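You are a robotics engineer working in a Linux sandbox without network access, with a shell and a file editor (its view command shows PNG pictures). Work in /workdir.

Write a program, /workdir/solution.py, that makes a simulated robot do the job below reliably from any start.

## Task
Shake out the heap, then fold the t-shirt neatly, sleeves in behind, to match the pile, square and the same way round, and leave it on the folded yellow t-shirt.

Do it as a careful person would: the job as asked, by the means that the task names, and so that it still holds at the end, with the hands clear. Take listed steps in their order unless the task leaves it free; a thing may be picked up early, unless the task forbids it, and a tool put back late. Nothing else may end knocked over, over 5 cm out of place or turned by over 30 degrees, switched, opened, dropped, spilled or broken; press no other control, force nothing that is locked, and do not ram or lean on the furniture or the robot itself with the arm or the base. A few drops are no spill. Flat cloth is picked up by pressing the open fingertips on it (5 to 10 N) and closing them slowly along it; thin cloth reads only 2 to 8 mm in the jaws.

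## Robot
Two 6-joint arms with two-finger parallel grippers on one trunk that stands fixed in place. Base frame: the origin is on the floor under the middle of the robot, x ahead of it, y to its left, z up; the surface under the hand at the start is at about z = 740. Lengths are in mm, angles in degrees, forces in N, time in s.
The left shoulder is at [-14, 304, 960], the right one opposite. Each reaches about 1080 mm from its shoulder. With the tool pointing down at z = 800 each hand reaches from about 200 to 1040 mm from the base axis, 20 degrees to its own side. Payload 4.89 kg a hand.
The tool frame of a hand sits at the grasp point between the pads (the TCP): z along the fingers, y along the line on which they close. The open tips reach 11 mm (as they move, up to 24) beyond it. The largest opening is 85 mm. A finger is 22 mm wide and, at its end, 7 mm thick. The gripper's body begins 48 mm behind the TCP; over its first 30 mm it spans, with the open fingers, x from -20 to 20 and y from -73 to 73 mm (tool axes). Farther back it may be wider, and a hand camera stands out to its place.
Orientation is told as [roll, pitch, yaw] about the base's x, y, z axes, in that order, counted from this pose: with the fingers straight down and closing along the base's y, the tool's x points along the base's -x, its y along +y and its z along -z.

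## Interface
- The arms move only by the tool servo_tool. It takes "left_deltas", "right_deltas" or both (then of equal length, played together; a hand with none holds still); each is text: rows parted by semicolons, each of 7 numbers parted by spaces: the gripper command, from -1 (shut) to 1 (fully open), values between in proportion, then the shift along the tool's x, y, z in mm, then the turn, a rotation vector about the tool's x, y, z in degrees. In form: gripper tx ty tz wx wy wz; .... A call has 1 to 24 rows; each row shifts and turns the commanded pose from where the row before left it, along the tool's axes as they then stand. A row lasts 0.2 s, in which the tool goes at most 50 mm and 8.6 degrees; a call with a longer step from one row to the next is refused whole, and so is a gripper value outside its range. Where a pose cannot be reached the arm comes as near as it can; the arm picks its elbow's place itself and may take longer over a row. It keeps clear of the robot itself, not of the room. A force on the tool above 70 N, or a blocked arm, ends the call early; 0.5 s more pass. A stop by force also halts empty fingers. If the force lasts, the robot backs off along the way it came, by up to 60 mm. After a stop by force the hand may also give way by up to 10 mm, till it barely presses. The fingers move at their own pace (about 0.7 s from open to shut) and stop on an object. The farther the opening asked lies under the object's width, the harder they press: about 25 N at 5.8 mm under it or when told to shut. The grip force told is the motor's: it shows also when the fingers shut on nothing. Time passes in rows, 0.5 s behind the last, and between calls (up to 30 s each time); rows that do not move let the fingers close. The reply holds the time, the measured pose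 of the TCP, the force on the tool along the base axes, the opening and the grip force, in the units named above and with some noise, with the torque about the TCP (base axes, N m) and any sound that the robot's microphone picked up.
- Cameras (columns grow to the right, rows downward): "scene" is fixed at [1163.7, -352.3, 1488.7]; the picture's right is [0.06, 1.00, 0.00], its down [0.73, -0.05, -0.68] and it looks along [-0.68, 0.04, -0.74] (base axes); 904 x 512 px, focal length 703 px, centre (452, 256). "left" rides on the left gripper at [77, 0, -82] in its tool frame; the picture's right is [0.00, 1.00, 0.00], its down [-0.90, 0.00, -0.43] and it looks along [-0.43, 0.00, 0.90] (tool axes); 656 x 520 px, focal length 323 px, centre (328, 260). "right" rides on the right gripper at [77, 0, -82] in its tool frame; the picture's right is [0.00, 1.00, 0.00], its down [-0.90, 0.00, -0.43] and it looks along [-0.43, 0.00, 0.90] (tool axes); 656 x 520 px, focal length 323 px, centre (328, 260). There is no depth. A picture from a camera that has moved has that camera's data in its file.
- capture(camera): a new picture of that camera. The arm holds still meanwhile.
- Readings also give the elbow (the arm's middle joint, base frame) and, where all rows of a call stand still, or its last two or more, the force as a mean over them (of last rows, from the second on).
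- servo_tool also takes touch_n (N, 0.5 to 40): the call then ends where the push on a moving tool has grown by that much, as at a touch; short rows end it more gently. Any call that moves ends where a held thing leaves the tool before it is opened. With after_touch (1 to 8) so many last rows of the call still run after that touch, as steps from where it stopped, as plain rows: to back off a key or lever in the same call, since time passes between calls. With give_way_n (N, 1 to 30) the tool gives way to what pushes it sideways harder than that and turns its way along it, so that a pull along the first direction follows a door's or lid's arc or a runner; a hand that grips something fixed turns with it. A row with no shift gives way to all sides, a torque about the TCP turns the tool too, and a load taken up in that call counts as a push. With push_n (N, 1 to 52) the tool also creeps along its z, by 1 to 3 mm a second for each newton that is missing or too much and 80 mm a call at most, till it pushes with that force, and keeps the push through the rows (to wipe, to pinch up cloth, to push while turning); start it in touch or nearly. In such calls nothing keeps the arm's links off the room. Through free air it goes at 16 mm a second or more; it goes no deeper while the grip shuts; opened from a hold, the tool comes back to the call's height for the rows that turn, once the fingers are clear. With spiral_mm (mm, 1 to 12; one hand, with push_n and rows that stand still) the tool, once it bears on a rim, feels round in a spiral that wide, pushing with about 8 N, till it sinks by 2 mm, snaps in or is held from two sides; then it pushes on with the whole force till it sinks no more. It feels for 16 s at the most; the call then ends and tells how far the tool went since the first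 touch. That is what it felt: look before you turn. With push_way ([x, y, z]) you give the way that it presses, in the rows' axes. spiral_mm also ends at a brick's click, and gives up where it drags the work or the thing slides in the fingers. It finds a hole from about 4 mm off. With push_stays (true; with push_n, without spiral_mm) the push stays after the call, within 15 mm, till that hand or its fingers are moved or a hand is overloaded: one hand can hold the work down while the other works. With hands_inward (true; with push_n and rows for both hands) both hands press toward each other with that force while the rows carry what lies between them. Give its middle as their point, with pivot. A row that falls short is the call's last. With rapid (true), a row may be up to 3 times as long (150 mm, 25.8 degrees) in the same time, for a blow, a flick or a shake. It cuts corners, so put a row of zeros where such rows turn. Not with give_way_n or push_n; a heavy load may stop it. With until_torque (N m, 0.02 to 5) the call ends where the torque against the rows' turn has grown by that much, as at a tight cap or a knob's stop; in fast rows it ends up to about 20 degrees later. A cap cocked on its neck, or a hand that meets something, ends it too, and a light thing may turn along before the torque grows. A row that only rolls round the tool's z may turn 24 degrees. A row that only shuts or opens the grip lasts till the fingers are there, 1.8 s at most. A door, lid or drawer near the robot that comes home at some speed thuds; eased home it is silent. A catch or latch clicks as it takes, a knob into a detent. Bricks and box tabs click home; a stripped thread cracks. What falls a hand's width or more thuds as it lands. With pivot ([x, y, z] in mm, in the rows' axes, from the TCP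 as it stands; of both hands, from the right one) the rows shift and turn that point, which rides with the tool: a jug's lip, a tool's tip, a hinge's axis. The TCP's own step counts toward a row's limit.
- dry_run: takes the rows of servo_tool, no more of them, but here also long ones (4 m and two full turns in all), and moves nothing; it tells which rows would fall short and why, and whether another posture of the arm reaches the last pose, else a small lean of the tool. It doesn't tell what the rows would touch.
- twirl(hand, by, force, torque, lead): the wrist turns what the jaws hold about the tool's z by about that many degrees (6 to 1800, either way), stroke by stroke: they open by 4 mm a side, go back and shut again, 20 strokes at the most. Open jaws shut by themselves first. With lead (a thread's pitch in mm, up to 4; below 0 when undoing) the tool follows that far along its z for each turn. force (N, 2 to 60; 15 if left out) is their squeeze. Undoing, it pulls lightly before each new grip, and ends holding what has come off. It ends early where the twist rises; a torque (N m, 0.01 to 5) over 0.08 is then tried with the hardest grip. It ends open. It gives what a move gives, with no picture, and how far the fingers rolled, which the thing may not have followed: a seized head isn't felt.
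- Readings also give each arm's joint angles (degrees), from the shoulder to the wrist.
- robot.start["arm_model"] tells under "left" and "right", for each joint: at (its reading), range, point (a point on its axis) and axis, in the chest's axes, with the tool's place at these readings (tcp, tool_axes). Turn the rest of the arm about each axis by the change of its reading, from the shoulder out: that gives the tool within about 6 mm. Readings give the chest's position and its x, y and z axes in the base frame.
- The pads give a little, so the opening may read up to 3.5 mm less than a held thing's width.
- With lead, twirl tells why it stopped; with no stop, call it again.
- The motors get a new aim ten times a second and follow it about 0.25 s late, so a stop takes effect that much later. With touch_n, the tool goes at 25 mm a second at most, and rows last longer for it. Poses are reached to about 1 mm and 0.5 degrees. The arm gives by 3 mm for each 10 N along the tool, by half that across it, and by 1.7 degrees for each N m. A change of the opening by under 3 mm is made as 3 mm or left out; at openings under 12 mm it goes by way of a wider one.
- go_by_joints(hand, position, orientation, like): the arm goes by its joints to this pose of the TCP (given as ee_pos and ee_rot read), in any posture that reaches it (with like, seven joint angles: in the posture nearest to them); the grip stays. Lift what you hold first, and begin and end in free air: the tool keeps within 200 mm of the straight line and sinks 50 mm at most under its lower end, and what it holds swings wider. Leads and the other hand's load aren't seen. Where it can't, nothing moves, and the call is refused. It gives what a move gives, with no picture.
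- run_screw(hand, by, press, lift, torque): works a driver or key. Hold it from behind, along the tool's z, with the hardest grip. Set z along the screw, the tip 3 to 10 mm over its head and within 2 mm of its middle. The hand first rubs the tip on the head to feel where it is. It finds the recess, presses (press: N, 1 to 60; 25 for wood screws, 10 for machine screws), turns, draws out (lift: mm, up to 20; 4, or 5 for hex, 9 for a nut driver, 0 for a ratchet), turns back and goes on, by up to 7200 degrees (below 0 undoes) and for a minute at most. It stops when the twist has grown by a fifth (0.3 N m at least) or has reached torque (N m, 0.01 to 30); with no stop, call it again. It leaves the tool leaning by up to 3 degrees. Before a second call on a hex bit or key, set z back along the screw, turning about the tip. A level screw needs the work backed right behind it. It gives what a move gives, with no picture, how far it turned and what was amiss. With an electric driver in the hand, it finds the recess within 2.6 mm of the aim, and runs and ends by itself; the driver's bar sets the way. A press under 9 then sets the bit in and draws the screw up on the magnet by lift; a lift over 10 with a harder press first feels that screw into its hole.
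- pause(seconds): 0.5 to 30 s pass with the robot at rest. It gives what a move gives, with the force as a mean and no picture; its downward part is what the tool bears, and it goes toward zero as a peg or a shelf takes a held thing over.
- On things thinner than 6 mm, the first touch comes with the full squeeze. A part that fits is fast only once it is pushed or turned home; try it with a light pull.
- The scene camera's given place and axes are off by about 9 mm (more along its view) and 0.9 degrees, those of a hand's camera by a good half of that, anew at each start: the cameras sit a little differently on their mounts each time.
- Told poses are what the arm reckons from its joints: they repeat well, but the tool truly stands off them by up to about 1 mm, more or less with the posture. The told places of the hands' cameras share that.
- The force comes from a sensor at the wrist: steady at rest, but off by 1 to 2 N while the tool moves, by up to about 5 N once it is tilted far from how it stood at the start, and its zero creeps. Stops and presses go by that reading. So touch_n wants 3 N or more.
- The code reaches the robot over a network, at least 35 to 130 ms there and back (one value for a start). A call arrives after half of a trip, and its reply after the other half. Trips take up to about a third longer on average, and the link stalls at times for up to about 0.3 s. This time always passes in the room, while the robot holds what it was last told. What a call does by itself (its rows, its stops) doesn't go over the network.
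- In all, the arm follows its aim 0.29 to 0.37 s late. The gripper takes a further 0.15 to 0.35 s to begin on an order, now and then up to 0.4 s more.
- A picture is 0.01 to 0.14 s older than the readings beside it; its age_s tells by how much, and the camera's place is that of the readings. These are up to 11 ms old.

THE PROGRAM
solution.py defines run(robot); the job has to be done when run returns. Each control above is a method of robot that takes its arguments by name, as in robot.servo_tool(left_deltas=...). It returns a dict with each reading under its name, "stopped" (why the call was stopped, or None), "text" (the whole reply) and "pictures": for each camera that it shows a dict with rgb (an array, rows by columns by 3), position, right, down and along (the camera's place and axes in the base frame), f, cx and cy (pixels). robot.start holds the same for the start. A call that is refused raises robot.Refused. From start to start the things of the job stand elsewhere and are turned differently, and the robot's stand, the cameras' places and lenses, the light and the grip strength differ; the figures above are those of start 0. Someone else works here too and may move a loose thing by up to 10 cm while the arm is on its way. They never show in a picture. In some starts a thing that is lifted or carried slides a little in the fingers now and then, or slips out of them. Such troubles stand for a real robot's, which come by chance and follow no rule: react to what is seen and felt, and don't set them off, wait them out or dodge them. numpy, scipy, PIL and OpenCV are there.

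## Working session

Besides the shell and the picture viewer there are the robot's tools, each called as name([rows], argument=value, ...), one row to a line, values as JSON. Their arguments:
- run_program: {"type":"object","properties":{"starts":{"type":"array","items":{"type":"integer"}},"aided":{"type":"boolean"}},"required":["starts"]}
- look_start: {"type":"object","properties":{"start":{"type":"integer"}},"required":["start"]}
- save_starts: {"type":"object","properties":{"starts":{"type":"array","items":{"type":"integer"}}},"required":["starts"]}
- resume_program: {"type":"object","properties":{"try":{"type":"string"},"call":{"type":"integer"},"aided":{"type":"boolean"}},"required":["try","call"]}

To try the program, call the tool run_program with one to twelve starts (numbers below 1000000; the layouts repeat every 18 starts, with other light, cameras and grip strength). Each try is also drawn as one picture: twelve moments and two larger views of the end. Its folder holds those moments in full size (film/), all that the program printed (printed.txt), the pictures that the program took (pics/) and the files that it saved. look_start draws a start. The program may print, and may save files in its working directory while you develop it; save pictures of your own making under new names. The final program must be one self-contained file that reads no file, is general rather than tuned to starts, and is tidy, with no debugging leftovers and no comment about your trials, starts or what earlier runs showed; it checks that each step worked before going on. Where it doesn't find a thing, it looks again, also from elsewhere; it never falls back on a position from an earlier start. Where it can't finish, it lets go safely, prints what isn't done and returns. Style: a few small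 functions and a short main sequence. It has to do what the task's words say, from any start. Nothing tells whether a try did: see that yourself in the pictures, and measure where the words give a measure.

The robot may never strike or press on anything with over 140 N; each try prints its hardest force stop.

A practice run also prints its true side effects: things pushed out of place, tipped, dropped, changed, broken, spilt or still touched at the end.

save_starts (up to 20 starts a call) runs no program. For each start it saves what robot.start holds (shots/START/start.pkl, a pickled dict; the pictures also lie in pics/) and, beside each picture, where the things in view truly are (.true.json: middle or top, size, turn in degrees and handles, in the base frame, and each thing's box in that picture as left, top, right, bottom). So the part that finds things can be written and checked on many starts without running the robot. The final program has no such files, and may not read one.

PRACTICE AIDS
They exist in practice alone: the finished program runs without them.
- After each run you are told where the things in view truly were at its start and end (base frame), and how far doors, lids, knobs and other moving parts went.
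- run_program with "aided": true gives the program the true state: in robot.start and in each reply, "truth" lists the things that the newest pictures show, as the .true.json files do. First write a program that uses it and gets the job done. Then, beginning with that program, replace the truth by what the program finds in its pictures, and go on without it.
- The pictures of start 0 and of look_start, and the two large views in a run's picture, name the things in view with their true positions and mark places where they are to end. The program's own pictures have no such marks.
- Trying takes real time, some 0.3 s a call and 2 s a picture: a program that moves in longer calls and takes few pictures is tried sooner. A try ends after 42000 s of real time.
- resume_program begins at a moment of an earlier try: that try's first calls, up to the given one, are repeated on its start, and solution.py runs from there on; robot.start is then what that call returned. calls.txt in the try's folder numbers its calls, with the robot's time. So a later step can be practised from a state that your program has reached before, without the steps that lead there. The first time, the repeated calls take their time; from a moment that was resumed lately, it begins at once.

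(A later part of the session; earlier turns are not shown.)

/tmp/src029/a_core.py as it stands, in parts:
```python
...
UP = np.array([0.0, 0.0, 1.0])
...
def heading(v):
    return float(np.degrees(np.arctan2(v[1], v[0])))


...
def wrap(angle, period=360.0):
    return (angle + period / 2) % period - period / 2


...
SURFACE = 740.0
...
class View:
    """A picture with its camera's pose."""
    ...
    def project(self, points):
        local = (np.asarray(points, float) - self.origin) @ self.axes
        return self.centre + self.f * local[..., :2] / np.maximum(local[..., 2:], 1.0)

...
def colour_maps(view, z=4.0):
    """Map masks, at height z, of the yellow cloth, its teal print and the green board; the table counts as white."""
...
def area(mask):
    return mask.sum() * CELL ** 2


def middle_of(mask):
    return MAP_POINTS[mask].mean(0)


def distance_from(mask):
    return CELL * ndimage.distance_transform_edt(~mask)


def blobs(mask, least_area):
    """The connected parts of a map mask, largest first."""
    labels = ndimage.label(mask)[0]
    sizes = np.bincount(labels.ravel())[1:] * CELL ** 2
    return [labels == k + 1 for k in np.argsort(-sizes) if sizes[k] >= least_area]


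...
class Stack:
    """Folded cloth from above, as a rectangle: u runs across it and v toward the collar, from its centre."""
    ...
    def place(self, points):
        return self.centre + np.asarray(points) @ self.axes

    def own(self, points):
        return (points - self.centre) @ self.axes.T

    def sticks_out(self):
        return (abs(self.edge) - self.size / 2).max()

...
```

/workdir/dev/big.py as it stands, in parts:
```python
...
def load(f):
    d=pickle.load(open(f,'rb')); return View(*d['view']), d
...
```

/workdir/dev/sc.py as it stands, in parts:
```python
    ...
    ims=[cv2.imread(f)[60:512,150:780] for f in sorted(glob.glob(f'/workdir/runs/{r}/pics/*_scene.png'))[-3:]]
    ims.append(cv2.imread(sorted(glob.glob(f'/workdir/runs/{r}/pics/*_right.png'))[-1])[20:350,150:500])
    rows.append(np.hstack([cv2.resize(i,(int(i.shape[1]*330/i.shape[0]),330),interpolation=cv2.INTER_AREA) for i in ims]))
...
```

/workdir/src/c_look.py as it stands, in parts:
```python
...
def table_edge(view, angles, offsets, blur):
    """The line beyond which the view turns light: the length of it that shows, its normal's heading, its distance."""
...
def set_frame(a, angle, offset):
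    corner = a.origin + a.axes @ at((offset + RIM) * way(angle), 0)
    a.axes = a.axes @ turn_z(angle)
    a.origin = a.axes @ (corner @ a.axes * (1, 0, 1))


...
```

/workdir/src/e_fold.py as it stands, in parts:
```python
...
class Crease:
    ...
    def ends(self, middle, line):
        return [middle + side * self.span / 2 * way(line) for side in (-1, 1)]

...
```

```bash
cd /workdir && sed -n 780,1100p solution.py
```

```text
    left, right = by_hand(tips)
    on_front = (way(heading(right - left) + 90) @ shirt.up > 0) != shirt.shows_front()
    return on_front or not shirt.shows_hem() and shirt.area < 115000


def spread(a, pile, rounds=20):
    """Shake the shirt from ever better corners until its hem shows and it can be laid flat on its front."""
    anchor, shakes, bite, collar = None, 0, 13.0, None
    for _ in range(rounds):
        a.wide, shirt = True, see_shirt(a, pile, collar=collar)
        if anchor is not None and shirt.lies_flat() and shirt.up[1] > 0.95 and not shirt.shows_front():
            return shirt
        tips = shirt.hem_corners() if shirt.shows_hem() else shirt.sleeve_tips() if shirt.shows_neck() else None
        tail = by_hand(tips)[1] if tips else shirt.farthest(shirt.middle if anchor is None else anchor)
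        head = tail if anchor is None else shirt.corner_near(anchor, unit(anchor - tail))
        ready = worth_laying(shirt, tips) if tips else shakes and np.linalg.norm(tail - head) > 470 - 15 * shakes
        try:
            if ready and shirt.shows_hem():
                anchor, shakes, collar = lay_by_hem(a, pile, shirt, tips, bite), 0, None
            elif ready:
                anchor, shakes, collar = lay_by_corners(a, pile, shirt, tips or [head, tail], bite), 0, way(LONG_LINE + 90)
            else:
                anchor, shakes, collar = shake_out(a, corner_pick(a, "right", shirt, tail, bite)), shakes + 1, None
            bite = 13.0
        except Missed:
            bite += 6.0
        except Trouble:
            let_go(a)
            anchor, shakes, collar = None, 0, None
    raise Trouble("the t-shirt did not come to lie flat")


# ---------------------------------------------------------------- folding
SIDE_ROLL = {1: 16.0, -1: 23.0}  # by how much the far and the near fold round and open out
END_ROLL = 38.0                  # what the rounding of the last fold takes
HEM_TAPER = 9.0                  # the hem half is folded narrower, so that it stays hidden
HEM_PINCH = 86.0                 # how far above the hem a side is taken
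FLAP_LEAN = 32.0                 # how far the fingers trail as they lay a flap down
HALF_SHIFT = 8.0                 # how far the halves slide sideways on each other while the shirt hangs


def see_again(a, pile, flat):
    """A close look at the shirt, with the flat cut kept on its neckline."""
    now = see_shirt(a, pile, flat.place(CUT_MIDDLE), 430)
    flat.follow(now)
    return now


def fold_over(a, edge, goal, bite):
    """Turn a flap over, so that this point of its edge comes to lie at the goal, and stroke its edge flat."""
    ahead, opening = unit(goal - edge), bite + 10
    spot = edge + ahead * (bite - opening / 2)
    if spot[0] < 14:
        spot, bite = spot + ahead * (14 - spot[0]), bite + 14 - spot[0]
    pinch(a, {"right": (spot, grip(a, "right", spot, heading(ahead) + 90))}, opening)
    yaw, end = a.yaw("right"), goal - ahead * (bite + 8)
    reach, legs = np.linalg.norm(end - spot) / 2, []
    for share, rise in ((0.12, 0.5), (0.35, 1.0), (0.65, 1.0), (0.9, 0.4), (1.0, 0.0)):
        tips, rotation = a.pose("right", at(spot + (end - spot) * share, 19 + 0.55 * reach * rise), yaw)
        rotation = swing(-FLAP_LEAN * share, heading(ahead)) @ rotation
        legs.append({"right": (tips - tip_reach(SHUT) * rotation[:, 2], rotation)})
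    a.must(*legs, step=25 if reach < 80 else 35)
    slipped = a.width("right") < EMPTY
    a.go({"right": (None, None, 22.0)})
    a.go({"right": (a.pos("right") + at(ahead * 30, 0),), "step": 15}, {"right": (a.pos("right") + at(ahead * 42, 60),)})
    if slipped:
        raise Missed("the flap slipped out of the hand")


def flap_edge(shape, side, part):
    """How far out, and how far up, the hem or the sleeve of one side is taken."""
    out, v = side * shape[:, 0], shape[:, 1]
    band, spare = (v > 200, 25) if part == "sleeve" else (abs(v - v.min() - HEM_PINCH) < 12, 5)
    level = np.median(v[band & (out > out[band].max() - spare)])
    return out[abs(v - level) < 4].max(), level


def fold_flap(a, pile, flat, side, part, deeper):
    """Turn a part of one side over, to where it belongs by the shirt's shape when flat."""
    out, v = flap_edge(flat.own(see_again(a, pile, flat).edge), side, part)
    flat_out, flat_v = flap_edge(flat.shape, side, part)
    narrower, upward = (2.5, 10) if part == "sleeve" else (HEM_TAPER, 5)
    line = pile.size[0] / 2 - SIDE_ROLL[side] - narrower
    if out - line > 35:
        goal = max(2 * line - flat_out, 6 - pile.size[0] / 2)
        fold_over(a, *flat.place([(side * out, v), (side * goal, flat_v + upward)]), 28 + deeper)


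def see_folded(a, pile, collar, height):
    shirt = see_shirt(a, pile, (175, 0), height)
    return Stack(shirt.mask, shirt.printed, collar)


def slide_nearer(a, pile, deeper):
    """Draw the strip sideways by its near edge; tells whether the left hand now reaches all along it."""
    strip = see_folded(a, pile, (0, 1), 430)
    if not -45 < strip.size[0] - pile.size[0] < 15 or strip.sticks_out() > 25:
        raise Trouble("the sides are not folded in straight")
    spots = {h: strip.place((extent(strip.edge, 0, (v - 5, v + 5))[0] + 12 + deeper, v)) for h, v in zip(HANDS, (115, -125))}
    if max(spot[0] for spot in spots.values()) < 110:
        return True
    goals = {h: (spot[0] - strip.place((0, strip.own(spot)[1]))[0] + 160, spot[1]) for h, spot in spots.items()}
    if not a.reaches("left", *a.pose("left", at(spots["left"], 18))):
        spots, goals = {"right": spots["left"]}, {"right": (140, spots["left"][1])}
    pinch(a, {h: (spot, grip(a, h, spot, heading(strip.ahead))) for h, spot in spots.items()}, 40)
    a.must({h: carry_at(a, h, goal, 6, a.yaw(h)) for h, goal in goals.items()}, step=15)
    release(a, *spots, opening=40)
    return len(spots) == 2


def fold_in_half(a, pile, deeper):
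    """Both hands take the shoulders, draw the strip after them and lay its collar half on its hem half."""
    strip = see_folded(a, pile, (0, 1), 430)
    sides = extent(strip.edge, 0, strip.size[1] / 2 - np.array([60, 40])) + (20, -16)
    spots = [(u, min(extent(strip.edge, 1, (u - 2, u + 2), 4)[1] - 15, strip.size[1] / 2 - 27) - deeper) for u in sides]
    crease = strip.size[1] / 2 - pile.size[1] - END_ROLL
    spots, goals = strip.place(spots), strip.place([(u + HALF_SHIFT, 2 * crease - v) for u, v in spots])
    draw = max(70, -65 - goals[0][1])
    tops, goals = spots + (draw - 58) * strip.ahead, goals + draw * strip.ahead
    line = heading(strip.ahead) - 90
    pinch(a, {"left": (spots[0], grip(a, "left", spots[0], line)), "right": (spots[1], tool(line, -10))}, 40, least=1.6)
    rotation = a.rot("right")

    def stop(places, z):
        return {"left": carry_at(a, "left", places[0], z), "right": tips_at(places[1], z, rotation)}
    a.must(stop(spots, 20), stop(spots + (tops - spots) * 0.25, 100), stop(tops, 130), step=25)
    check_hold(a, *HANDS)
    a.must(*[stop(tops + (goals - tops) * share, 20 + 145 * rise)
             for share, rise in ((0.25, 1.0), (0.5, 1.0), (0.8, 0.45), (0.96, 0.08), (1.0, 0.0))], step=30)
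    release(a, *HANDS, opening=30)


def fold(a, pile, shirt):
    """Sides and sleeves onto the back, then in half."""
    a.wide, flat = False, see_shirt(a, pile, shirt.place(CUT_MIDDLE), 430)
    for side in SIDE_ROLL:
        for part in ("hem", "sleeve"):
            until_gripped(fold_flap, a, pile, flat, side, part)
    if not any(until_gripped(slide_nearer, a, pile) for _ in range(3)):
        raise Trouble("the left hand does not reach the t-shirt")
    until_gripped(fold_in_half, a, pile)


# ---------------------------------------------------------------- onto the pile
# The left hand does not reach the pile's far end, so the collar is swung there. Per row: how far the hands are
# from their farthest place, their height over the pile, and the lean of the left one.
SWING = [(-40, 262, 75), (-115, 262, 74), (-210, 262, 73), (-115, 277, 74), (-35, 285, 76), (0, 152, 71), (-10, 60, 64)]
HANDS_APART = 66.0
PATS = [(0, 30), (22, -10), (-22, -10), (0, -55)]


class Crease:
    """Both hands side by side on the folded shirt's crease."""

    def __init__(self, a, packet, bite):
        middle = extent(packet.edge, 0, np.array([20, 40]) - packet.size[1] / 2).mean()
        spots = [(u, extent(packet.edge, 1, (u - 5, u + 5))[0] + bite) for u in middle + np.array([0.5, -0.5]) * HANDS_APART]
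        self.spots = left, right = packet.place(spots)
        self.a, self.middle, self.line, self.span = a, (left + right) / 2, heading(right - left), np.linalg.norm(right - left) + 5

    def take(self):
        """The left hand pinches as upright as it can, and then leans out of the right one's way."""
        a, (left, right) = self.a, self.spots
        a.must({"right": tips_at(right + 110 * way(self.line), 120, tool(self.line)), "step": FAST})
        lean = next((t for t in range(14, 50, 3) if a.reaches("left", *tips_at(left + (8, 0), 0, tool(self.line, t)))
                     and a.can({"left": tips_at(left, 0, tool(self.line, t))})), 50)
        pinch(a, {"left": (left, tool(self.line, lean))}, level=8, least=2.0)
        a.must({"left": tips_at(left, 9, tool(self.line, max(lean, 44)))})
        try:
            pinch(a, {"right": (right, tool(self.line, -7))}, level=8, least=2.0)
        except Missed:
            release(a, "left")
            raise

    def ends(self, middle, line):
        return [middle + side * self.span / 2 * way(line) for side in (-1, 1)]

    def stop(self, middle, z, line, lean, **more):
        a, (left, right) = self.a, self.ends(middle, line)
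        toward = a.toward("left", left) + np.interp(line, (44, 46, 70, 85), (10, 0, 0, 15))
        rotation = tool(line, max(lean, a.lean("left", at(left, z + 10), line)), toward)
        return {"left": tips_at(left, z, rotation), "right": carry_at(a, "right", right, z, line), **more}

    def resting(self, middle, z, line, lean, **more):
        """A stop with the fingers leaning toward the collar, and along the crease as nearly as they took it."""
        for hand, spot, forward, taken in zip(HANDS, self.ends(middle, line), (60, lean), (15, -16)):
            poses = [tips_at(spot, z, swing(forward, line - 90) @ tool(line, taken + change))
                     for change in sorted(range(-50, 51, 5), key=abs)]
            more[hand] = next((pose for pose in poses if self.a.reaches(hand, *pose)), poses[0])
        return more

    def leave(self, back):
        """The left fingers slip out while the right ones still hold."""
        a = self.a
        for hand, opening, path in (("left", 38.0, ((40, 6), (85, 35))), ("right", 34.0, ((6, 30), (15, 70)))):
            a.go({hand: (a.pos(hand) + 4 * UP, None, opening)})
            a.go(*[{hand: (a.pos(hand) + at(along * back, z),)} for along, z in path], step=20)


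def see_packet(a, pile):
    packet = see_folded(a, pile, (0, -1), 330)
    if (abs(packet.size - pile.size - (-16, 14)) > 22).any() or packet.sticks_out() > 18 or area(packet.printed) < area(pile.printed):
        raise Trouble("the fold does not match the pile")
    return packet


def swing_path(a, pile, hold, share):
    """The stops of the swing, at this share of its full length, as far out as the left hand reaches."""
    def stops(far):
        return [hold.stop(pile.place((-2, far + share * along)), pile.top + z, heading(pile.ahead) + 90, lean)
                for along, z, lean in SWING]
    for far in range(32, -60, -4):
        if all(a.reaches("left", *stop["left"]) for stop in stops(far + 6)):
            return stops(far)
    raise Trouble("the left hand does not reach the pile")


def lay_on_pile(a, pile, hold, packet):
    """Swing the collar over the pile's far end, and draw the shirt back until it lies square."""
    last, line = pile.place((-2, 35 - packet.size[1] / 2)), heading(pile.ahead) + 90
    a.go(*a.choose([swing_path(a, pile, hold, share)[1:] for share in (1.0, 0.75)]), step=149)
    a.go(*a.choose([[hold.resting(last, pile.top + z, line, lean, step=20) for z in (28, 23)] for lean in (13, 0)]))
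    hold.leave(-pile.ahead)


def put_on_pile(a, pile, deeper):
    """Hang the folded shirt from its crease and carry it to the pile; gives its shape on the table."""
    packet = see_packet(a, pile)
    hold, line = Crease(a, packet, 13 + deeper / 2), heading(pile.ahead) + 90
    path = swing_path(a, pile, hold, 1.0)
    hold.take()
    a.must(*[hold.stop(hold.middle + shift * packet.ahead, z, hold.line, lean, step=step)
             for shift, z, lean, step in ((0, 25, 46, 12), (30, 110, 46, 25), (65, 272, 50, 30))],
           hold.stop((hold.middle + pile.centre) / 2 - (40, 0), pile.top + 262, (hold.line + line) / 2, 68),
           path[0], {"rows": 2}, step=35)
    check_hold(a, *HANDS)
    lay_on_pile(a, pile, hold, packet)
    return packet


def pat(a, pile):
    """Press the air out of the fold with the open fingertips."""
    rotation = tool(heading(pile.ahead))
    for spot in pile.place(PATS):
        above, on = ({"right": (*tips_at(spot, pile.top + z, rotation, OPEN), OPEN)} for z in (58, 13))
        a.must(above, step=70)
        a.go(on, step=8, touch_n=4)
        a.go(above)


def flaws(a, pile, packet):
    """What is amiss with the shirt on the pile. Its print tells where its collar is."""
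    now = see_pile(a, [pile.centre], pile.top + 18)
    if area(now.printed) < 0.7 * area(packet.printed):
        return ["its print is hidden"]
    collar = now.above_print(packet.size[1] / 2 - packet.own(packet.above_print(0))[1])
    own = now.own(MAP_POINTS) - now.own(collar)
    plain = ((distance_from(~now.mask) > 28) & (distance_from(now.printed) > 13)
             & (np.linalg.norm(own + (0, 20), axis=-1) > 72) & ((abs(own[..., 0]) > 16) | (own[..., 1] > -150)))
    found = {"it is too large": (np.ptp(now.edge, axis=0) - np.ptp(pile.edge, axis=0)).max() > 23,
             "it overhangs the pile": (abs(pile.own(now.place(now.edge))) - pile.size / 2).max() > 23,
             "a part sticks out": now.sticks_out() > 13,
             "its collar is out of place": (abs(pile.own(collar) - (5, pile.size[1] / 2 + 6)) > (22, 16)).any(),
             "it is creased": area(now.creased & plain) > 150}
    return [flaw for flaw, there in found.items() if there]


def fetch_from_pile(a, pile):
    """Take the shirt off the pile, if it lies on it or against it."""
    on_table = blobs(colour_maps(look_down(a, *OVERVIEW))[0] & beside(pile), 20000)
    now = see_pile(a, [pile.centre, *SEARCH], pile.top)
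    if on_table and distance_from(now.mask)[on_table[0]].min() > 25:
        return now
    for part in (now.mask, *blobs(now.mask & (distance_from(pile.mask) > 25), 2000)):
        spot = MAP_POINTS[part][distance_from(~part)[part].argmax()]
        level = feel(a, spot, pile.top + 55, -10)
        if level > pile.top + 5 or level < pile.top - 15:
            shake_out(a, (spot, grip(a, "right", spot, heading(pile.ahead))), level)
            return see_pile(a, [pile.centre, *SEARCH], pile.top)
    return now


# ---------------------------------------------------------------- the job
ATTEMPTS = 5
LAST_BEGINNING = 1600.0  # no attempt is begun later than this


def attempt(a, pile):
    fold(a, pile, spread(a, pile))
    pile = see_pile(a, [pile.centre, *SEARCH], pile.top)
    packet = until_gripped(put_on_pile, a, pile)
    pat(a, pile)
    amiss = flaws(a, pile, packet)
    if amiss:
        raise Trouble(", ".join(amiss))


def keep_trying(a, pile):
    """A fold that did not come out neat is shaken out and begun anew."""
    for number in range(ATTEMPTS):
        try:
            return attempt(a, fetch_from_pile(a, pile) if number else pile)
        except Trouble:
            let_go(a)
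            if number == ATTEMPTS - 1 or a.state["clock"] > LAST_BEGINNING:
                raise


def run(robot):
    a = Arms(robot)
    try:
        find_table(a)
        keep_trying(a, find_pile(a))
    except Trouble as trouble:
        let_go(a)
        print("The t-shirt is not neatly folded on the pile:", trouble)
```

run_program(starts=[36,37,38,39,40,41,42,43,44,45,46,47])

```text
start 36: the program ran to its end; ended at 2095 s after 1024 calls; force stops 0; side effects: none; picture: runs/030_start36/film.png
truly, at the start (base frame, mm): yellow pile top [809.0, -281.0, 791.0], turned -128.0 degrees; yellow printed t-shirt middle [572.0, -533.0, 770.0], its own corners (two of the hem, then the upper outer ends) [[627.0, -577.0, 742.0], [584.0, -543.0, 741.0], [618.0, -435.0, 741.0], [561.0, -629.0, 741.0]], the middle of its top edge [529.0, -453.0, 744.0], 20% lying open
truly, at the end (base frame, mm): yellow pile top [809.0, -281.0, 791.0], turned -128.0 degrees; yellow printed t-shirt middle [536.0, -558.0, 748.0], its own corners (two of the hem, then the upper outer ends) [[418.0, -725.0, 777.0], [335.0, -634.0, 741.0], [479.0, -334.0, 750.0], [647.0, -518.0, 768.0]], the middle of its top edge [690.0, -442.0, 744.0], 69% lying open; folded yellow t-shirt middle [802.0, -282.0, 780.0], turned -127.0 degrees; folded yellow t-shirt middle [817.0, -283.0, 759.0], turned -130.0 degrees; stock board middle [809.0, -281.0, 744.0], turned -128.0 degrees
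The t-shirt is not neatly folded on the pile: stopped in row 9 (right hand): the held thing left the tool; the commanded pose is now the measured one

start 37: the program ran to its end; ended at 425 s after 226 calls; force stops 0; side effects: none; picture: runs/030_start37/film.png
truly, at the start (base frame, mm): yellow pile top [831.0, -301.0, 791.0], turned -126.0 degrees; yellow printed t-shirt middle [572.0, -533.0, 770.0], its own corners (two of the hem, then the upper outer ends) [[627.0, -577.0, 742.0], [584.0, -543.0, 741.0], [618.0, -436.0, 741.0], [561.0, -629.0, 741.0]], the middle of its top edge [529.0, -453.0, 744.0], 20% lying open
truly, at the end (base frame, mm): yellow pile top [830.0, -301.0, 791.0], turned -126.0 degrees; yellow printed t-shirt middle [816.0, -299.0, 804.0], its own corners (two of the hem, then the upper outer ends) [[913.0, -317.0, 805.0], [792.0, -387.0, 797.0], [851.0, -267.0, 800.0], [853.0, -301.0, 804.0]], the middle of its top edge [908.0, -349.0, 792.0], 25% lying open; folded yellow t-shirt middle [824.0, -301.0, 780.0], turned -125.0 degrees; folded yellow t-shirt middle [840.0, -301.0, 759.0], turned -128.0 degrees; stock board middle [831.0, -301.0, 744.0], turned -126.0 degrees

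start 38: the program ran to its end; ended at 721 s after 361 calls; force stops 0; side effects: none; picture: runs/030_start38/film.png
truly, at the start (base frame, mm): yellow pile top [854.0, -306.0, 791.0], turned -132.0 degrees; yellow printed t-shirt middle [602.0, -528.0, 770.0], its own corners (two of the hem, then the upper outer ends) [[547.0, -483.0, 742.0], [590.0, -518.0, 741.0], [556.0, -625.0, 741.0], [613.0, -432.0, 741.0]], the middle of its top edge [644.0, -608.0, 744.0], 20% lying open
truly, at the end (base frame, mm): yellow pile top [853.0, -305.0, 791.0], turned -132.0 degrees; yellow printed t-shirt middle [839.0, -303.0, 803.0], its own corners (two of the hem, then the upper outer ends) [[897.0, -333.0, 798.0], [860.0, -372.0, 802.0], [908.0, -322.0, 799.0], [896.0, -342.0, 808.0]], the middle of its top edge [930.0, -376.0, 792.0], 29% lying open; folded yellow t-shirt middle [847.0, -306.0, 780.0], turned -130.0 degrees; folded yellow t-shirt middle [860.0, -309.0, 759.0], turned -133.0 degrees; stock board middle [854.0, -306.0, 744.0], turned -132.0 degrees

start 39: the program ran to its end; ended at 332 s after 176 calls; force stops 0; side effects: none; picture: runs/030_start39/film.png
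truly, at the start (base frame, mm): yellow pile top [831.0, -298.0, 791.0], turned -147.0 degrees; yellow printed t-shirt middle [572.0, -533.0, 770.0], its own corners (two of the hem, then the upper outer ends) [[627.0, -577.0, 742.0], [584.0, -543.0, 741.0], [618.0, -436.0, 741.0], [561.0, -629.0, 741.0]], the middle of its top edge [529.0, -453.0, 744.0], 20% lying open
truly, at the end (base frame, mm): yellow pile top [831.0, -298.0, 791.0], turned -147.0 degrees; yellow printed t-shirt middle [820.0, -294.0, 804.0], its own corners (two of the hem, then the upper outer ends) [[906.0, -365.0, 798.0], [873.0, -380.0, 801.0], [773.0, -296.0, 800.0], [807.0, -304.0, 808.0]], the middle of its top edge [885.0, -378.0, 803.0], 26% lying open; folded yellow t-shirt middle [824.0, -296.0, 780.0], turned -146.0 degrees; folded yellow t-shirt middle [830.0, -304.0, 759.0], turned -148.0 degrees; stock board middle [831.0, -298.0, 744.0], turned -147.0 degrees

start 40: the program ran to its end; ended at 640 s after 347 calls; force stops 0; side effects: none; picture: runs/030_start40/film.png
truly, at the start (base frame, mm): yellow pile top [811.0, -295.0, 791.0], turned -128.0 degrees; yellow printed t-shirt middle [602.0, -528.0, 770.0], its own corners (two of the hem, then the upper outer ends) [[547.0, -483.0, 742.0], [590.0, -518.0, 741.0], [556.0, -625.0, 741.0], [613.0, -432.0, 741.0]], the middle of its top edge [644.0, -608.0, 744.0], 20% lying open
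truly, at the end (base frame, mm): yellow pile top [811.0, -294.0, 791.0], turned -128.0 degrees; yellow printed t-shirt middle [800.0, -297.0, 803.0], its own corners (two of the hem, then the upper outer ends) [[861.0, -344.0, 801.0], [862.0, -365.0, 807.0], [801.0, -353.0, 799.0], [873.0, -283.0, 802.0]], the middle of its top edge [888.0, -356.0, 792.0], 27% lying open; folded yellow t-shirt middle [804.0, -295.0, 780.0], turned -127.0 degrees; folded yellow t-shirt middle [819.0, -296.0, 759.0], turned -130.0 degrees; stock board middle [811.0, -295.0, 744.0], turned -128.0 degrees

start 41: the program ran to its end; ended at 845 s after 437 calls; force stops 0; side effects: none; picture: runs/030_start41/film.png
truly, at the start (base frame, mm): yellow pile top [834.0, -291.0, 791.0], turned -115.0 degrees; yellow printed t-shirt middle [572.0, -533.0, 770.0], its own corners (two of the hem, then the upper outer ends) [[627.0, -577.0, 742.0], [584.0, -543.0, 741.0], [618.0, -436.0, 741.0], [561.0, -629.0, 741.0]], the middle of its top edge [529.0, -453.0, 744.0], 20% lying open
truly, at the end (base frame, mm): yellow pile top [834.0, -291.0, 791.0], turned -115.0 degrees; yellow printed t-shirt middle [828.0, -296.0, 803.0], its own corners (two of the hem, then the upper outer ends) [[919.0, -312.0, 801.0], [897.0, -363.0, 798.0], [848.0, -383.0, 804.0], [860.0, -249.0, 800.0]], the middle of its top edge [931.0, -327.0, 795.0], 27% lying open; folded yellow t-shirt middle [828.0, -293.0, 780.0], turned -114.0 degrees; folded yellow t-shirt middle [840.0, -293.0, 759.0], turned -117.0 degrees; stock board middle [834.0, -291.0, 744.0], turned -115.0 degrees

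start 42: the program ran to its end; ended at 334 s after 176 calls; force stops 0; side effects: none; picture: runs/030_start42/film.png
truly, at the start (base frame, mm): yellow pile top [870.0, -300.0, 791.0], turned -159.0 degrees; yellow printed t-shirt middle [572.0, -533.0, 770.0], its own corners (two of the hem, then the upper outer ends) [[627.0, -577.0, 742.0], [584.0, -543.0, 741.0], [618.0, -436.0, 741.0], [561.0, -629.0, 741.0]], the middle of its top edge [529.0, -453.0, 744.0], 20% lying open
truly, at the end (base frame, mm): yellow pile top [870.0, -300.0, 791.0], turned -159.0 degrees; yellow printed t-shirt middle [864.0, -285.0, 802.0], its own corners (two of the hem, then the upper outer ends) [[916.0, -338.0, 795.0], [868.0, -359.0, 796.0], [926.0, -329.0, 796.0], [899.0, -316.0, 803.0]], the middle of its top edge [917.0, -399.0, 790.0], 30% lying open; folded yellow t-shirt middle [864.0, -296.0, 780.0], turned -158.0 degrees; folded yellow t-shirt middle [874.0, -300.0, 759.0], turned -160.0 degrees; stock board middle [870.0, -300.0, 744.0], turned -159.0 degrees

start 43: the program ran to its end; ended at 1373 s after 687 calls; force stops 0; side effects: none; picture: runs/030_start43/film.png
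truly, at the start (base frame, mm): yellow pile top [842.0, -306.0, 791.0], turned -152.0 degrees; yellow printed t-shirt middle [572.0, -533.0, 770.0], its own corners (two of the hem, then the upper outer ends) [[627.0, -577.0, 742.0], [584.0, -543.0, 741.0], [618.0, -435.0, 741.0], [561.0, -629.0, 741.0]], the middle of its top edge [529.0, -453.0, 744.0], 20% lying open
truly, at the end (base frame, mm): yellow pile top [842.0, -305.0, 791.0], turned -152.0 degrees; yellow printed t-shirt middle [834.0, -292.0, 803.0], its own corners (two of the hem, then the upper outer ends) [[890.0, -353.0, 799.0], [851.0, -370.0, 798.0], [837.0, -346.0, 799.0], [863.0, -290.0, 799.0]], the middle of its top edge [905.0, -384.0, 792.0], 27% lying open; folded yellow t-shirt middle [835.0, -303.0, 780.0], turned -151.0 degrees; folded yellow t-shirt middle [843.0, -309.0, 759.0], turned -154.0 degrees; stock board middle [842.0, -305.0, 744.0], turned -152.0 degrees

start 44: the program ran to its end; ended at 662 s after 361 calls; force stops 0; side effects: none; picture: runs/030_start44/film.png
truly, at the start (base frame, mm): yellow pile top [824.0, -273.0, 791.0], turned -143.0 degrees; yellow printed t-shirt middle [572.0, -533.0, 770.0], its own corners (two of the hem, then the upper outer ends) [[627.0, -577.0, 742.0], [584.0, -543.0, 741.0], [618.0, -436.0, 741.0], [561.0, -629.0, 741.0]], the middle of its top edge [529.0, -453.0, 744.0], 20% lying open
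truly, at the end (base frame, mm): yellow pile top [824.0, -273.0, 791.0], turned -142.0 degrees; yellow printed t-shirt middle [810.0, -271.0, 804.0], its own corners (two of the hem, then the upper outer ends) [[874.0, -319.0, 799.0], [824.0, -352.0, 803.0], [773.0, -354.0, 799.0], [837.0, -293.0, 798.0]], the middle of its top edge [877.0, -357.0, 801.0], 26% lying open; folded yellow t-shirt middle [817.0, -271.0, 780.0], turned -141.0 degrees; folded yellow t-shirt middle [822.0, -281.0, 759.0], turned -144.0 degrees; stock board middle [824.0, -273.0, 744.0], turned -143.0 degrees

start 45: the program ran to its end; ended at 1710 s after 857 calls; force stops 0; side effects: none; picture: runs/030_start45/film.png
truly, at the start (base frame, mm): yellow pile top [835.0, -258.0, 791.0], turned -141.0 degrees; yellow printed t-shirt middle [572.0, -533.0, 770.0], its own corners (two of the hem, then the upper outer ends) [[627.0, -577.0, 742.0], [584.0, -543.0, 741.0], [618.0, -436.0, 741.0], [561.0, -629.0, 741.0]], the middle of its top edge [529.0, -453.0, 744.0], 20% lying open
truly, at the end (base frame, mm): yellow pile top [834.0, -257.0, 791.0], turned -141.0 degrees; yellow printed t-shirt middle [821.0, -248.0, 804.0], its own corners (two of the hem, then the upper outer ends) [[878.0, -285.0, 808.0], [862.0, -325.0, 802.0], [839.0, -296.0, 805.0], [877.0, -267.0, 805.0]], the middle of its top edge [898.0, -330.0, 793.0], 27% lying open; folded yellow t-shirt middle [827.0, -256.0, 780.0], turned -139.0 degrees; folded yellow t-shirt middle [833.0, -264.0, 759.0], turned -142.0 degrees; stock board middle [835.0, -258.0, 744.0], turned -141.0 degrees

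start 46: the program ran to its end; ended at 1618 s after 815 calls; force stops 0; side effects: none; picture: runs/030_start46/film.png
truly, at the start (base frame, mm): yellow pile top [836.0, -278.0, 791.0], turned -122.0 degrees; yellow printed t-shirt middle [572.0, -533.0, 770.0], its own corners (two of the hem, then the upper outer ends) [[627.0, -577.0, 742.0], [584.0, -543.0, 741.0], [618.0, -435.0, 741.0], [561.0, -629.0, 741.0]], the middle of its top edge [529.0, -453.0, 744.0], 20% lying open
truly, at the end (base frame, mm): yellow pile top [836.0, -278.0, 791.0], turned -122.0 degrees; yellow printed t-shirt middle [822.0, -279.0, 803.0], its own corners (two of the hem, then the upper outer ends) [[886.0, -317.0, 801.0], [876.0, -362.0, 796.0], [833.0, -367.0, 803.0], [865.0, -333.0, 812.0]], the middle of its top edge [923.0, -330.0, 792.0], 28% lying open; folded yellow t-shirt middle [830.0, -279.0, 780.0], turned -121.0 degrees; folded yellow t-shirt middle [845.0, -277.0, 759.0], turned -123.0 degrees; stock board middle [836.0, -278.0, 744.0], turned -122.0 degrees

start 47: the program ran to its end; ended at 388 s after 206 calls; force stops 0; side effects: none; picture: runs/030_start47/film.png
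truly, at the start (base frame, mm): yellow pile top [856.0, -297.0, 791.0], turned -130.0 degrees; yellow printed t-shirt middle [602.0, -528.0, 770.0], its own corners (two of the hem, then the upper outer ends) [[547.0, -483.0, 742.0], [590.0, -518.0, 741.0], [556.0, -625.0, 741.0], [613.0, -432.0, 741.0]], the middle of its top edge [644.0, -608.0, 744.0], 20% lying open
truly, at the end (base frame, mm): yellow pile top [856.0, -297.0, 791.0], turned -130.0 degrees; yellow printed t-shirt middle [845.0, -300.0, 804.0], its own corners (two of the hem, then the upper outer ends) [[908.0, -346.0, 804.0], [899.0, -368.0, 807.0], [828.0, -312.0, 799.0], [852.0, -305.0, 798.0]], the middle of its top edge [933.0, -371.0, 792.0], 27% lying open; folded yellow t-shirt middle [849.0, -297.0, 780.0], turned -129.0 degrees; folded yellow t-shirt middle [864.0, -300.0, 759.0], turned -132.0 degrees; stock board middle [856.0, -297.0, 744.0], turned -130.0 degrees
```

```bash
cd /workdir && ls runs/030_start36 && ls runs/030_start36/pics | wc -l && ls runs/030_start36/pics | tail -5 && cat runs/030_start37/pics/$(ls runs/030_start37/pics | grep json | tail -1) && cat dev/big.py | head -60 && head -30 runs/030_start37/calls.txt
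```

```text
calls.txt
film
film.png
pics
printed.txt
solution.py
238
963_right.png
978_right.json
978_right.png
992_right.json
992_right.png
{"position": [820.6, -302.0, 1235.5], "right": [0.697, -0.7171, 0.0023], "down": [-0.6948, -0.6746, 0.2493], "along": [-0.1772, -0.1754, -0.9684], "f": 323.0, "cx": 328.0, "cy": 260.0, "age_s": 0.041}#!/usr/bin/env python3
# big.py out cols scale pkl... : ortho pictures with a 50 mm grid (x up, y left)
import sys, pickle, numpy as np, cv2
exec(open('/workdir/dev/core.py').read())
def load(f):
    d=pickle.load(open(f,'rb')); return View(*d['view']), d
def ortho(v,s=1.0,xr=(-30,600),yr=(-360,260),z=4,grid=True):
    X,Y=np.meshgrid(np.arange(xr[1],xr[0],-1/s),np.arange(yr[1],yr[0],-1/s),indexing='ij')
    px=v.project(np.dstack([X,Y,np.full(X.shape,z)])).astype(np.float32); im=cv2.remap(v.rgb,px[...,0],px[...,1],cv2.INTER_CUBIC)[...,::-1].copy()
    if grid:
        for x in range(-1000,1000,50):
            for y in range(-1000,1000,50):
                c=(int((yr[1]-y)*s),int((xr[1]-x)*s)); cv2.circle(im,c,1,(255,0,0),-1)
            if x%100==0:
                cv2.putText(im,str(x),(0,int((xr[1]-x)*s)),0,.35,(200,0,0),1); cv2.putText(im,str(x),(int((yr[1]-x)*s),im.shape[0]-3),0,.35,(200,0,0),1)
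    return im
def tile(ims,cols):
    H=max(i.shape[0] for i in ims); ims=[np.pad(i,((0,H-i.shape[0]),(0,0),(0,0))) for i in ims]
    rows=[np.hstack(ims[i:i+cols]) for i in range(0,len(ims),cols)]; W=max(r.shape[1] for r in rows)
    return np.vstack([np.pad(r,((0,0),(0,W-r.shape[1]),(0,0))) for r in rows])
def label(im,f):
    lab=f.split('/'); lab=lab[-2].replace('_start',':')+' '+lab[-1][1:-4]
    cv2.putText(im,lab,(3,12),0,.4,(0,0,0),3); cv2.putText(im,lab,(3,12),0,.4,(255,255,255),1); return im
if __name__=='__main__':
    cv2.imwrite(sys.argv[1],tile([label(ortho(load(f)[0],float(sys.argv[3])),f) for f in sys.argv[4:]],int(sys.argv[2])))
1 1.6 s servo_tool
2 1.7 s capture
3 2.0 s capture
4 4.8 s servo_tool
5 4.8 s capture
6 8.0 s servo_tool
7 8.0 s capture
8 8.2 s capture
9 10.2 s servo_tool
10 12.6 s servo_tool
11 14.1 s servo_tool
12 17.2 s servo_tool
13 17.3 s capture
14 18.7 s servo_tool
15 18.7 s capture
16 21.3 s servo_tool
17 25.0 s servo_tool
18 27.0 s servo_tool
19 28.5 s servo_tool
20 28.6 s capture
21 29.9 s servo_tool
22 29.9 s capture
23 31.2 s servo_tool
24 31.3 s capture
25 34.2 s servo_tool
26 34.3 s capture
27 36.6 s servo_tool
28 38.0 s servo_tool
29 44.0 s servo_tool
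30 48.5 s servo_tool
```

View /workdir/runs/030_start36/film.png

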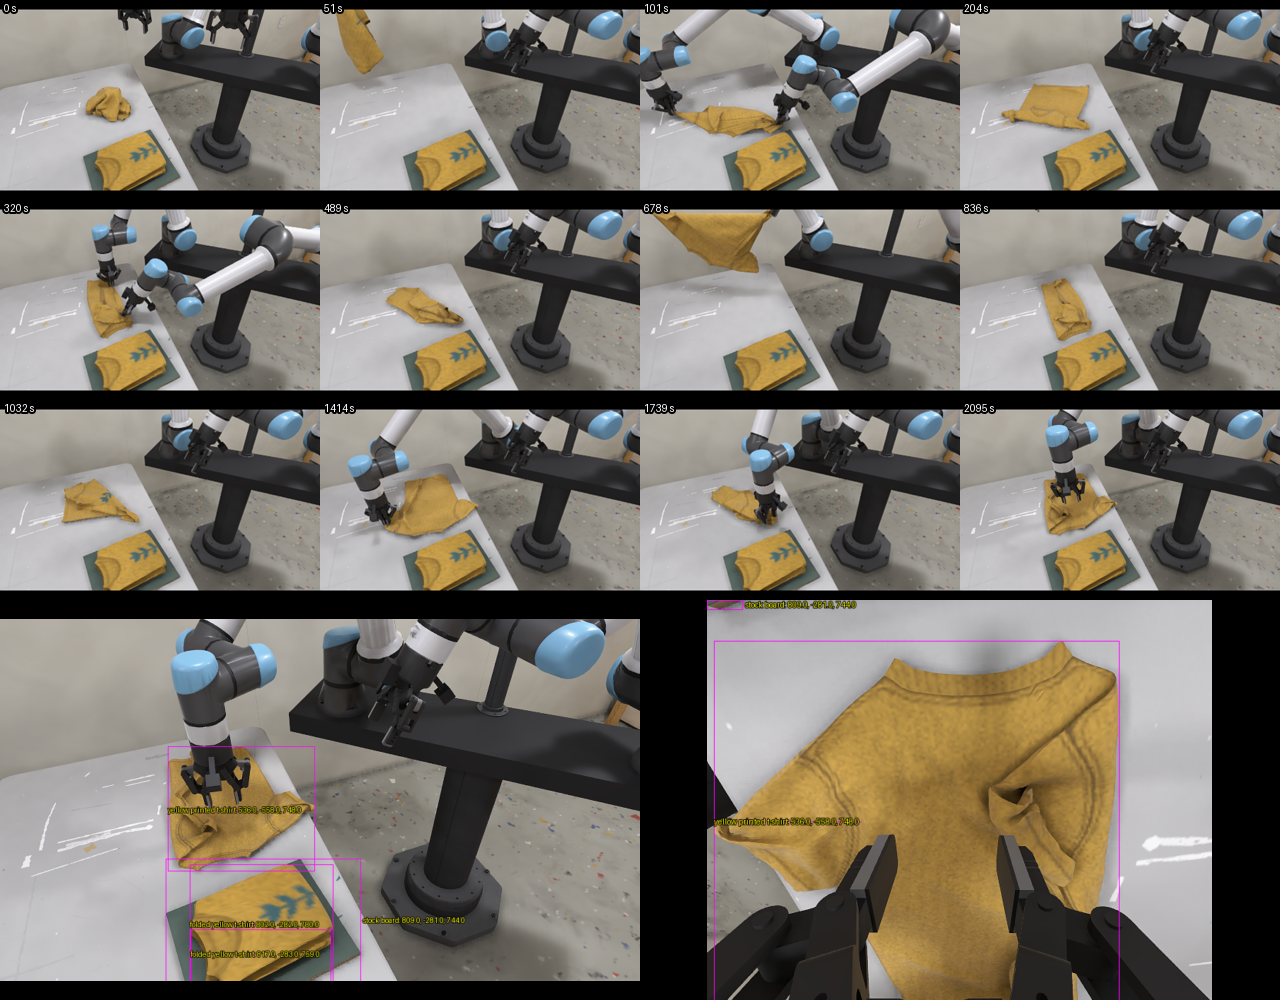

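```bash
cd /workdir && cat > dev/ends.py <<'EOF'
#!/usr/bin/env python3
# ends.py out run... : last picture of each run as an ortho view in the pile's frame, with the pile's earlier outline
import sys, json, glob, re, numpy as np, cv2
src=open('/workdir/src/a_core.py').read()+open('/workdir/src/b_shirt.py').read()
exec(src)
def pics(run):
    return sorted(glob.glob(run+'/pics/*_right.png'),key=lambda f:int(f.split('/')[-1].split('_')[0]))
def view(f,origin=np.zeros(3),axes=np.eye(3)):
    j=json.load(open(f[:-4]+'.json')); rgb=cv2.imread(f)[...,::-1].copy()
    return View(rgb,(np.array(j['position'])-origin)@axes,axes.T@np.array([j['right'],j['down'],j['along']]).T,j['f'],np.array([j['cx'],j['cy']])-.5)
def tile(ims,cols):
    H=max(i.shape[0] for i in ims); ims=[np.pad(i,((0,H-i.shape[0]),(0,0),(0,0))) for i in ims]
    rows=[np.hstack(ims[i:i+cols]) for i in range(0,len(ims),cols)]; W=max(r.shape[1] for r in rows)
    return np.vstack([np.pad(r,((0,0),(0,W-r.shape[1]),(0,0))) for r in rows])
def stack(v,z):
    cloth,printed,board=colour_maps(v,z)
    parts=[p for p in blobs(cloth,8000) if area(board&(distance_from(p)<20))>1500]
    printed&=parts[0]
    return Stack(parts[0],printed,middle_of(parts[0])-middle_of(printed))
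if __name__=='__main__':
    ims=[]
    for run in sys.argv[2:]:
        fs=pics(run); last=view(fs[-1]); O=np.array([last.origin[0]-300,last.origin[1]-150,740.])
        last=view(fs[-1],O)
        cand=[f for f in fs if 15<int(f.split('/')[-1].split('_')[0])<34]
        first=min((view(f,O) for f in cand),key=lambda v:np.linalg.norm(v.origin-last.origin))
        try:
            p=stack(first,41); n=stack(last,59)
        except Exception as e:
            print(run,'not on pile'); continue
        s=1.25; U,V=np.meshgrid(np.arange(-160,160,1/s),np.arange(170,-170,-1/s))
        g=p.place(np.dstack([U,V])); px=last.project(np.dstack([g,np.full(U.shape,59.)])).astype(np.float32)
        im=cv2.remap(last.rgb,px[...,0],px[...,1],cv2.INTER_CUBIC)[...,::-1].copy()
        for d,c in((0,(255,0,0)),(25,(0,0,255))):
            w,h=p.size/2+d; cv2.rectangle(im,(int((160-w)*s),int((170-h)*s)),(int((160+w)*s),int((170+h)*s)),c,1)
        cv2.putText(im,run.split('/')[-1],(3,14),0,.5,(0,0,0),2); ims.append(im)
        e=p.own(n.place(n.edge))
        print(run.split('/')[-1],'pile',p.size.round(),'size',n.size.round(),'max',np.ptp(n.edge,axis=0).round(),'edges L R F C',
              np.round([-e[:,0].min()-p.size[0]/2,e[:,0].max()-p.size[0]/2,-e[:,1].min()-p.size[1]/2,e[:,1].max()-p.size[1]/2]),
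              'out %.0f turn %.1f'%(n.sticks_out(),wrap(heading(n.ahead)-heading(p.ahead))))
    cv2.imwrite(sys.argv[1],tile(ims,4))
EOF
python3 dev/ends.py /tmp/e030.png runs/030_start3[7-9] runs/030_start4?
```

```text
030_start37 pile [183. 224.] size [184. 226.] max [193. 230.] edges L R F C [ 2.  6. -2.  7.] out 6 turn -0.8
030_start38 pile [182. 223.] size [191. 242.] max [207. 244.] edges L R F C [ 7. 19.  7. 13.] out 9 turn -0.7
030_start39 pile [182. 222.] size [187. 228.] max [201. 229.] edges L R F C [ 6. 13. -2.  7.] out 8 turn -2.5
030_start40 pile [181. 220.] size [188. 225.] max [201. 231.] edges L R F C [ 2. 17.  2.  6.] out 8 turn -1.7
030_start41 pile [182. 223.] size [193. 229.] max [206. 231.] edges L R F C [11. 13. -2. 11.] out 8 turn 0.2
030_start42 pile [181. 221.] size [191. 240.] max [200. 242.] edges L R F C [17.  3. 11. 16.] out 5 turn 3.2
030_start43 pile [182. 222.] size [184. 236.] max [194. 239.] edges L R F C [14. -2. 11. 12.] out 5 turn 3.7
030_start44 pile [182. 222.] size [180. 234.] max [189. 239.] edges L R F C [ 1.  5.  3. 12.] out 6 turn -1.0
030_start45 pile [181. 219.] size [181. 232.] max [190. 235.] edges L R F C [ 5.  5.  7. 10.] out 5 turn 0.9
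030_start46 pile [180. 221.] size [182. 235.] max [203. 238.] edges L R F C [ 9. 13.  6. 11.] out 12 turn -0.5
030_start47 pile [182. 223.] size [192. 233.] max [203. 237.] edges L R F C [ 1. 20. -3. 12.] out 6 turn -3.5
```

View /tmp/e030.png

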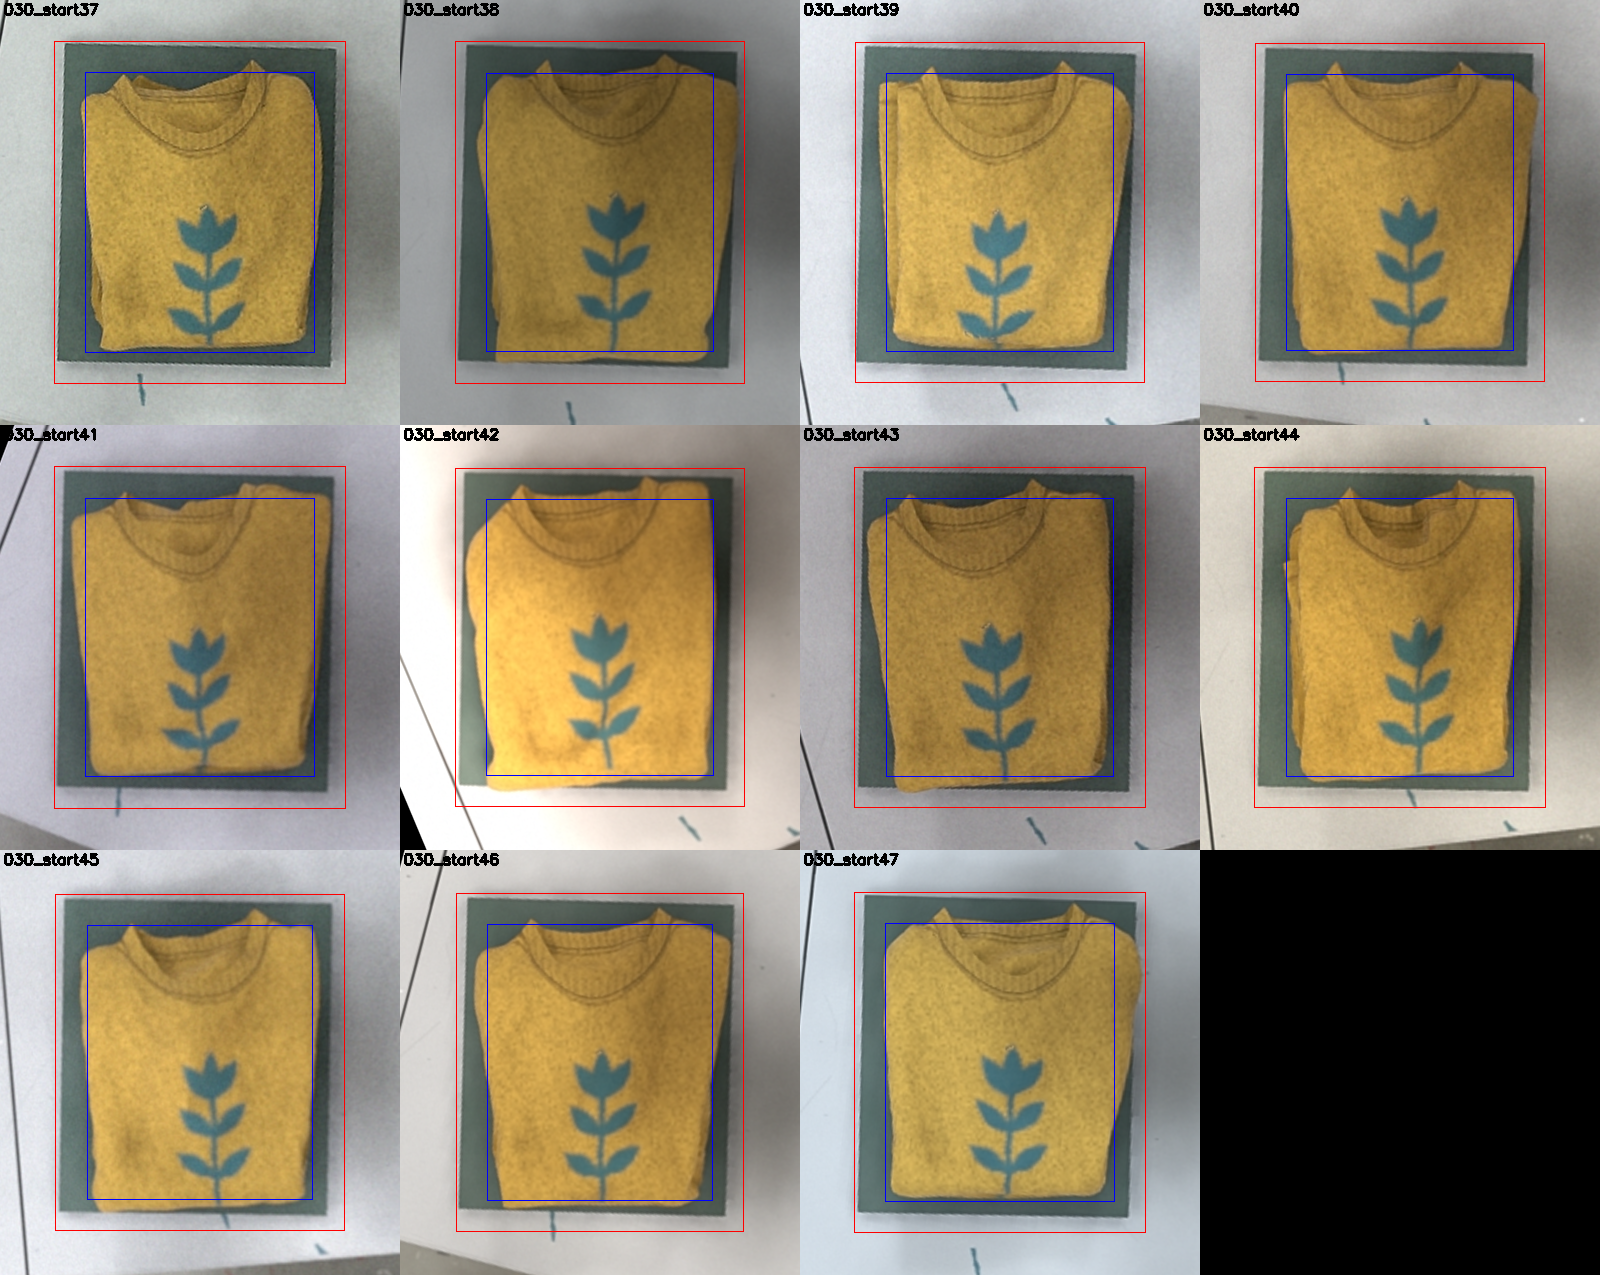

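```bash
cd /workdir && cat > dev/sheet.py <<'EOF'
#!/usr/bin/env python3
# sheet.py out cols scale run[:first-last|:n,n,n]... : the run's pictures as ortho views in the table's frame
import sys
argv=sys.argv; __name__='x'
exec(open('/workdir/dev/ends.py').read()); exec(open('/workdir/src/c_look.py').read())
num=lambda f:int(f.split('/')[-1].split('_')[0])
_fr={}
def frame(run):
    if run not in _fr:
        class A: origin,axes=SURFACE*UP,np.eye(3)
        fs=pics(run)
        set_frame(A,*table_edge(view(fs[0],A.origin,A.axes),np.arange(-80,80,1.0),np.arange(300,800,4.0),6)[1:])
        set_frame(A,*table_edge(view(fs[4],A.origin,A.axes),np.arange(-3,3,0.1),np.arange(-30,30,1.0),1)[1:])
        _fr[run]=A.origin,A.axes
    return _fr[run]
def ortho(v,s,xr=(-30,520),yr=(-340,420),z=4):
    X,Y=np.meshgrid(np.arange(xr[1],xr[0],-1/s),np.arange(yr[1],yr[0],-1/s),indexing='ij')
    px=v.project(np.dstack([X,Y,np.full(X.shape,z)])).astype(np.float32)
    rgb=v.rgb if s>.6 else cv2.GaussianBlur(v.rgb,(0,0),.3/s)
    return cv2.remap(rgb,px[...,0],px[...,1],cv2.INTER_CUBIC)[...,::-1].copy()
def times(run):
    return {int(l.split()[0]):(float(l.split()[1]),l.split()[3]) for l in open(run+'/calls.txt') if l[0].isdigit()}
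def captures(run):
    t=times(run); return [f for f in pics(run) if num(f) in t and t[num(f)][1]=='capture']
if argv[0].endswith('sheet.py'):
    ims=[]
    for spec in argv[4:]:
        run,_,sel=spec.partition(':'); t=times(run); fs=pics(run)
        if '-' in sel: lo,hi=map(int,sel.split('-')); fs=[f for f in fs if lo<=num(f)<=hi]
        elif sel: fs=[f for f in fs if num(f) in map(int,sel.split(','))]
        s=float(argv[3])
        for f in fs:
            im=ortho(view(f,*frame(run)),s,*(((-30,450),(-300,280)) if s>=.5 else ()))
            cv2.putText(im,'%s %d %.0fs'%(run[-2:],num(f),t.get(num(f),(0,))[0]),(3,12),0,.4,(255,0,0),1); ims.append(im)
    cv2.imwrite(argv[1],tile(ims,int(argv[2])))
EOF
ls runs/030_start37/pics | head -12; python3 dev/sheet.py /tmp/s36.png 12 0.21 runs/030_start36:30-2000
```

```text
000_left.json
000_left.png
000_right.json
000_right.png
000_scene.json
000_scene.png
002_right.json
002_right.png
003_right.json
003_right.png
005_right.json
005_right.png
```

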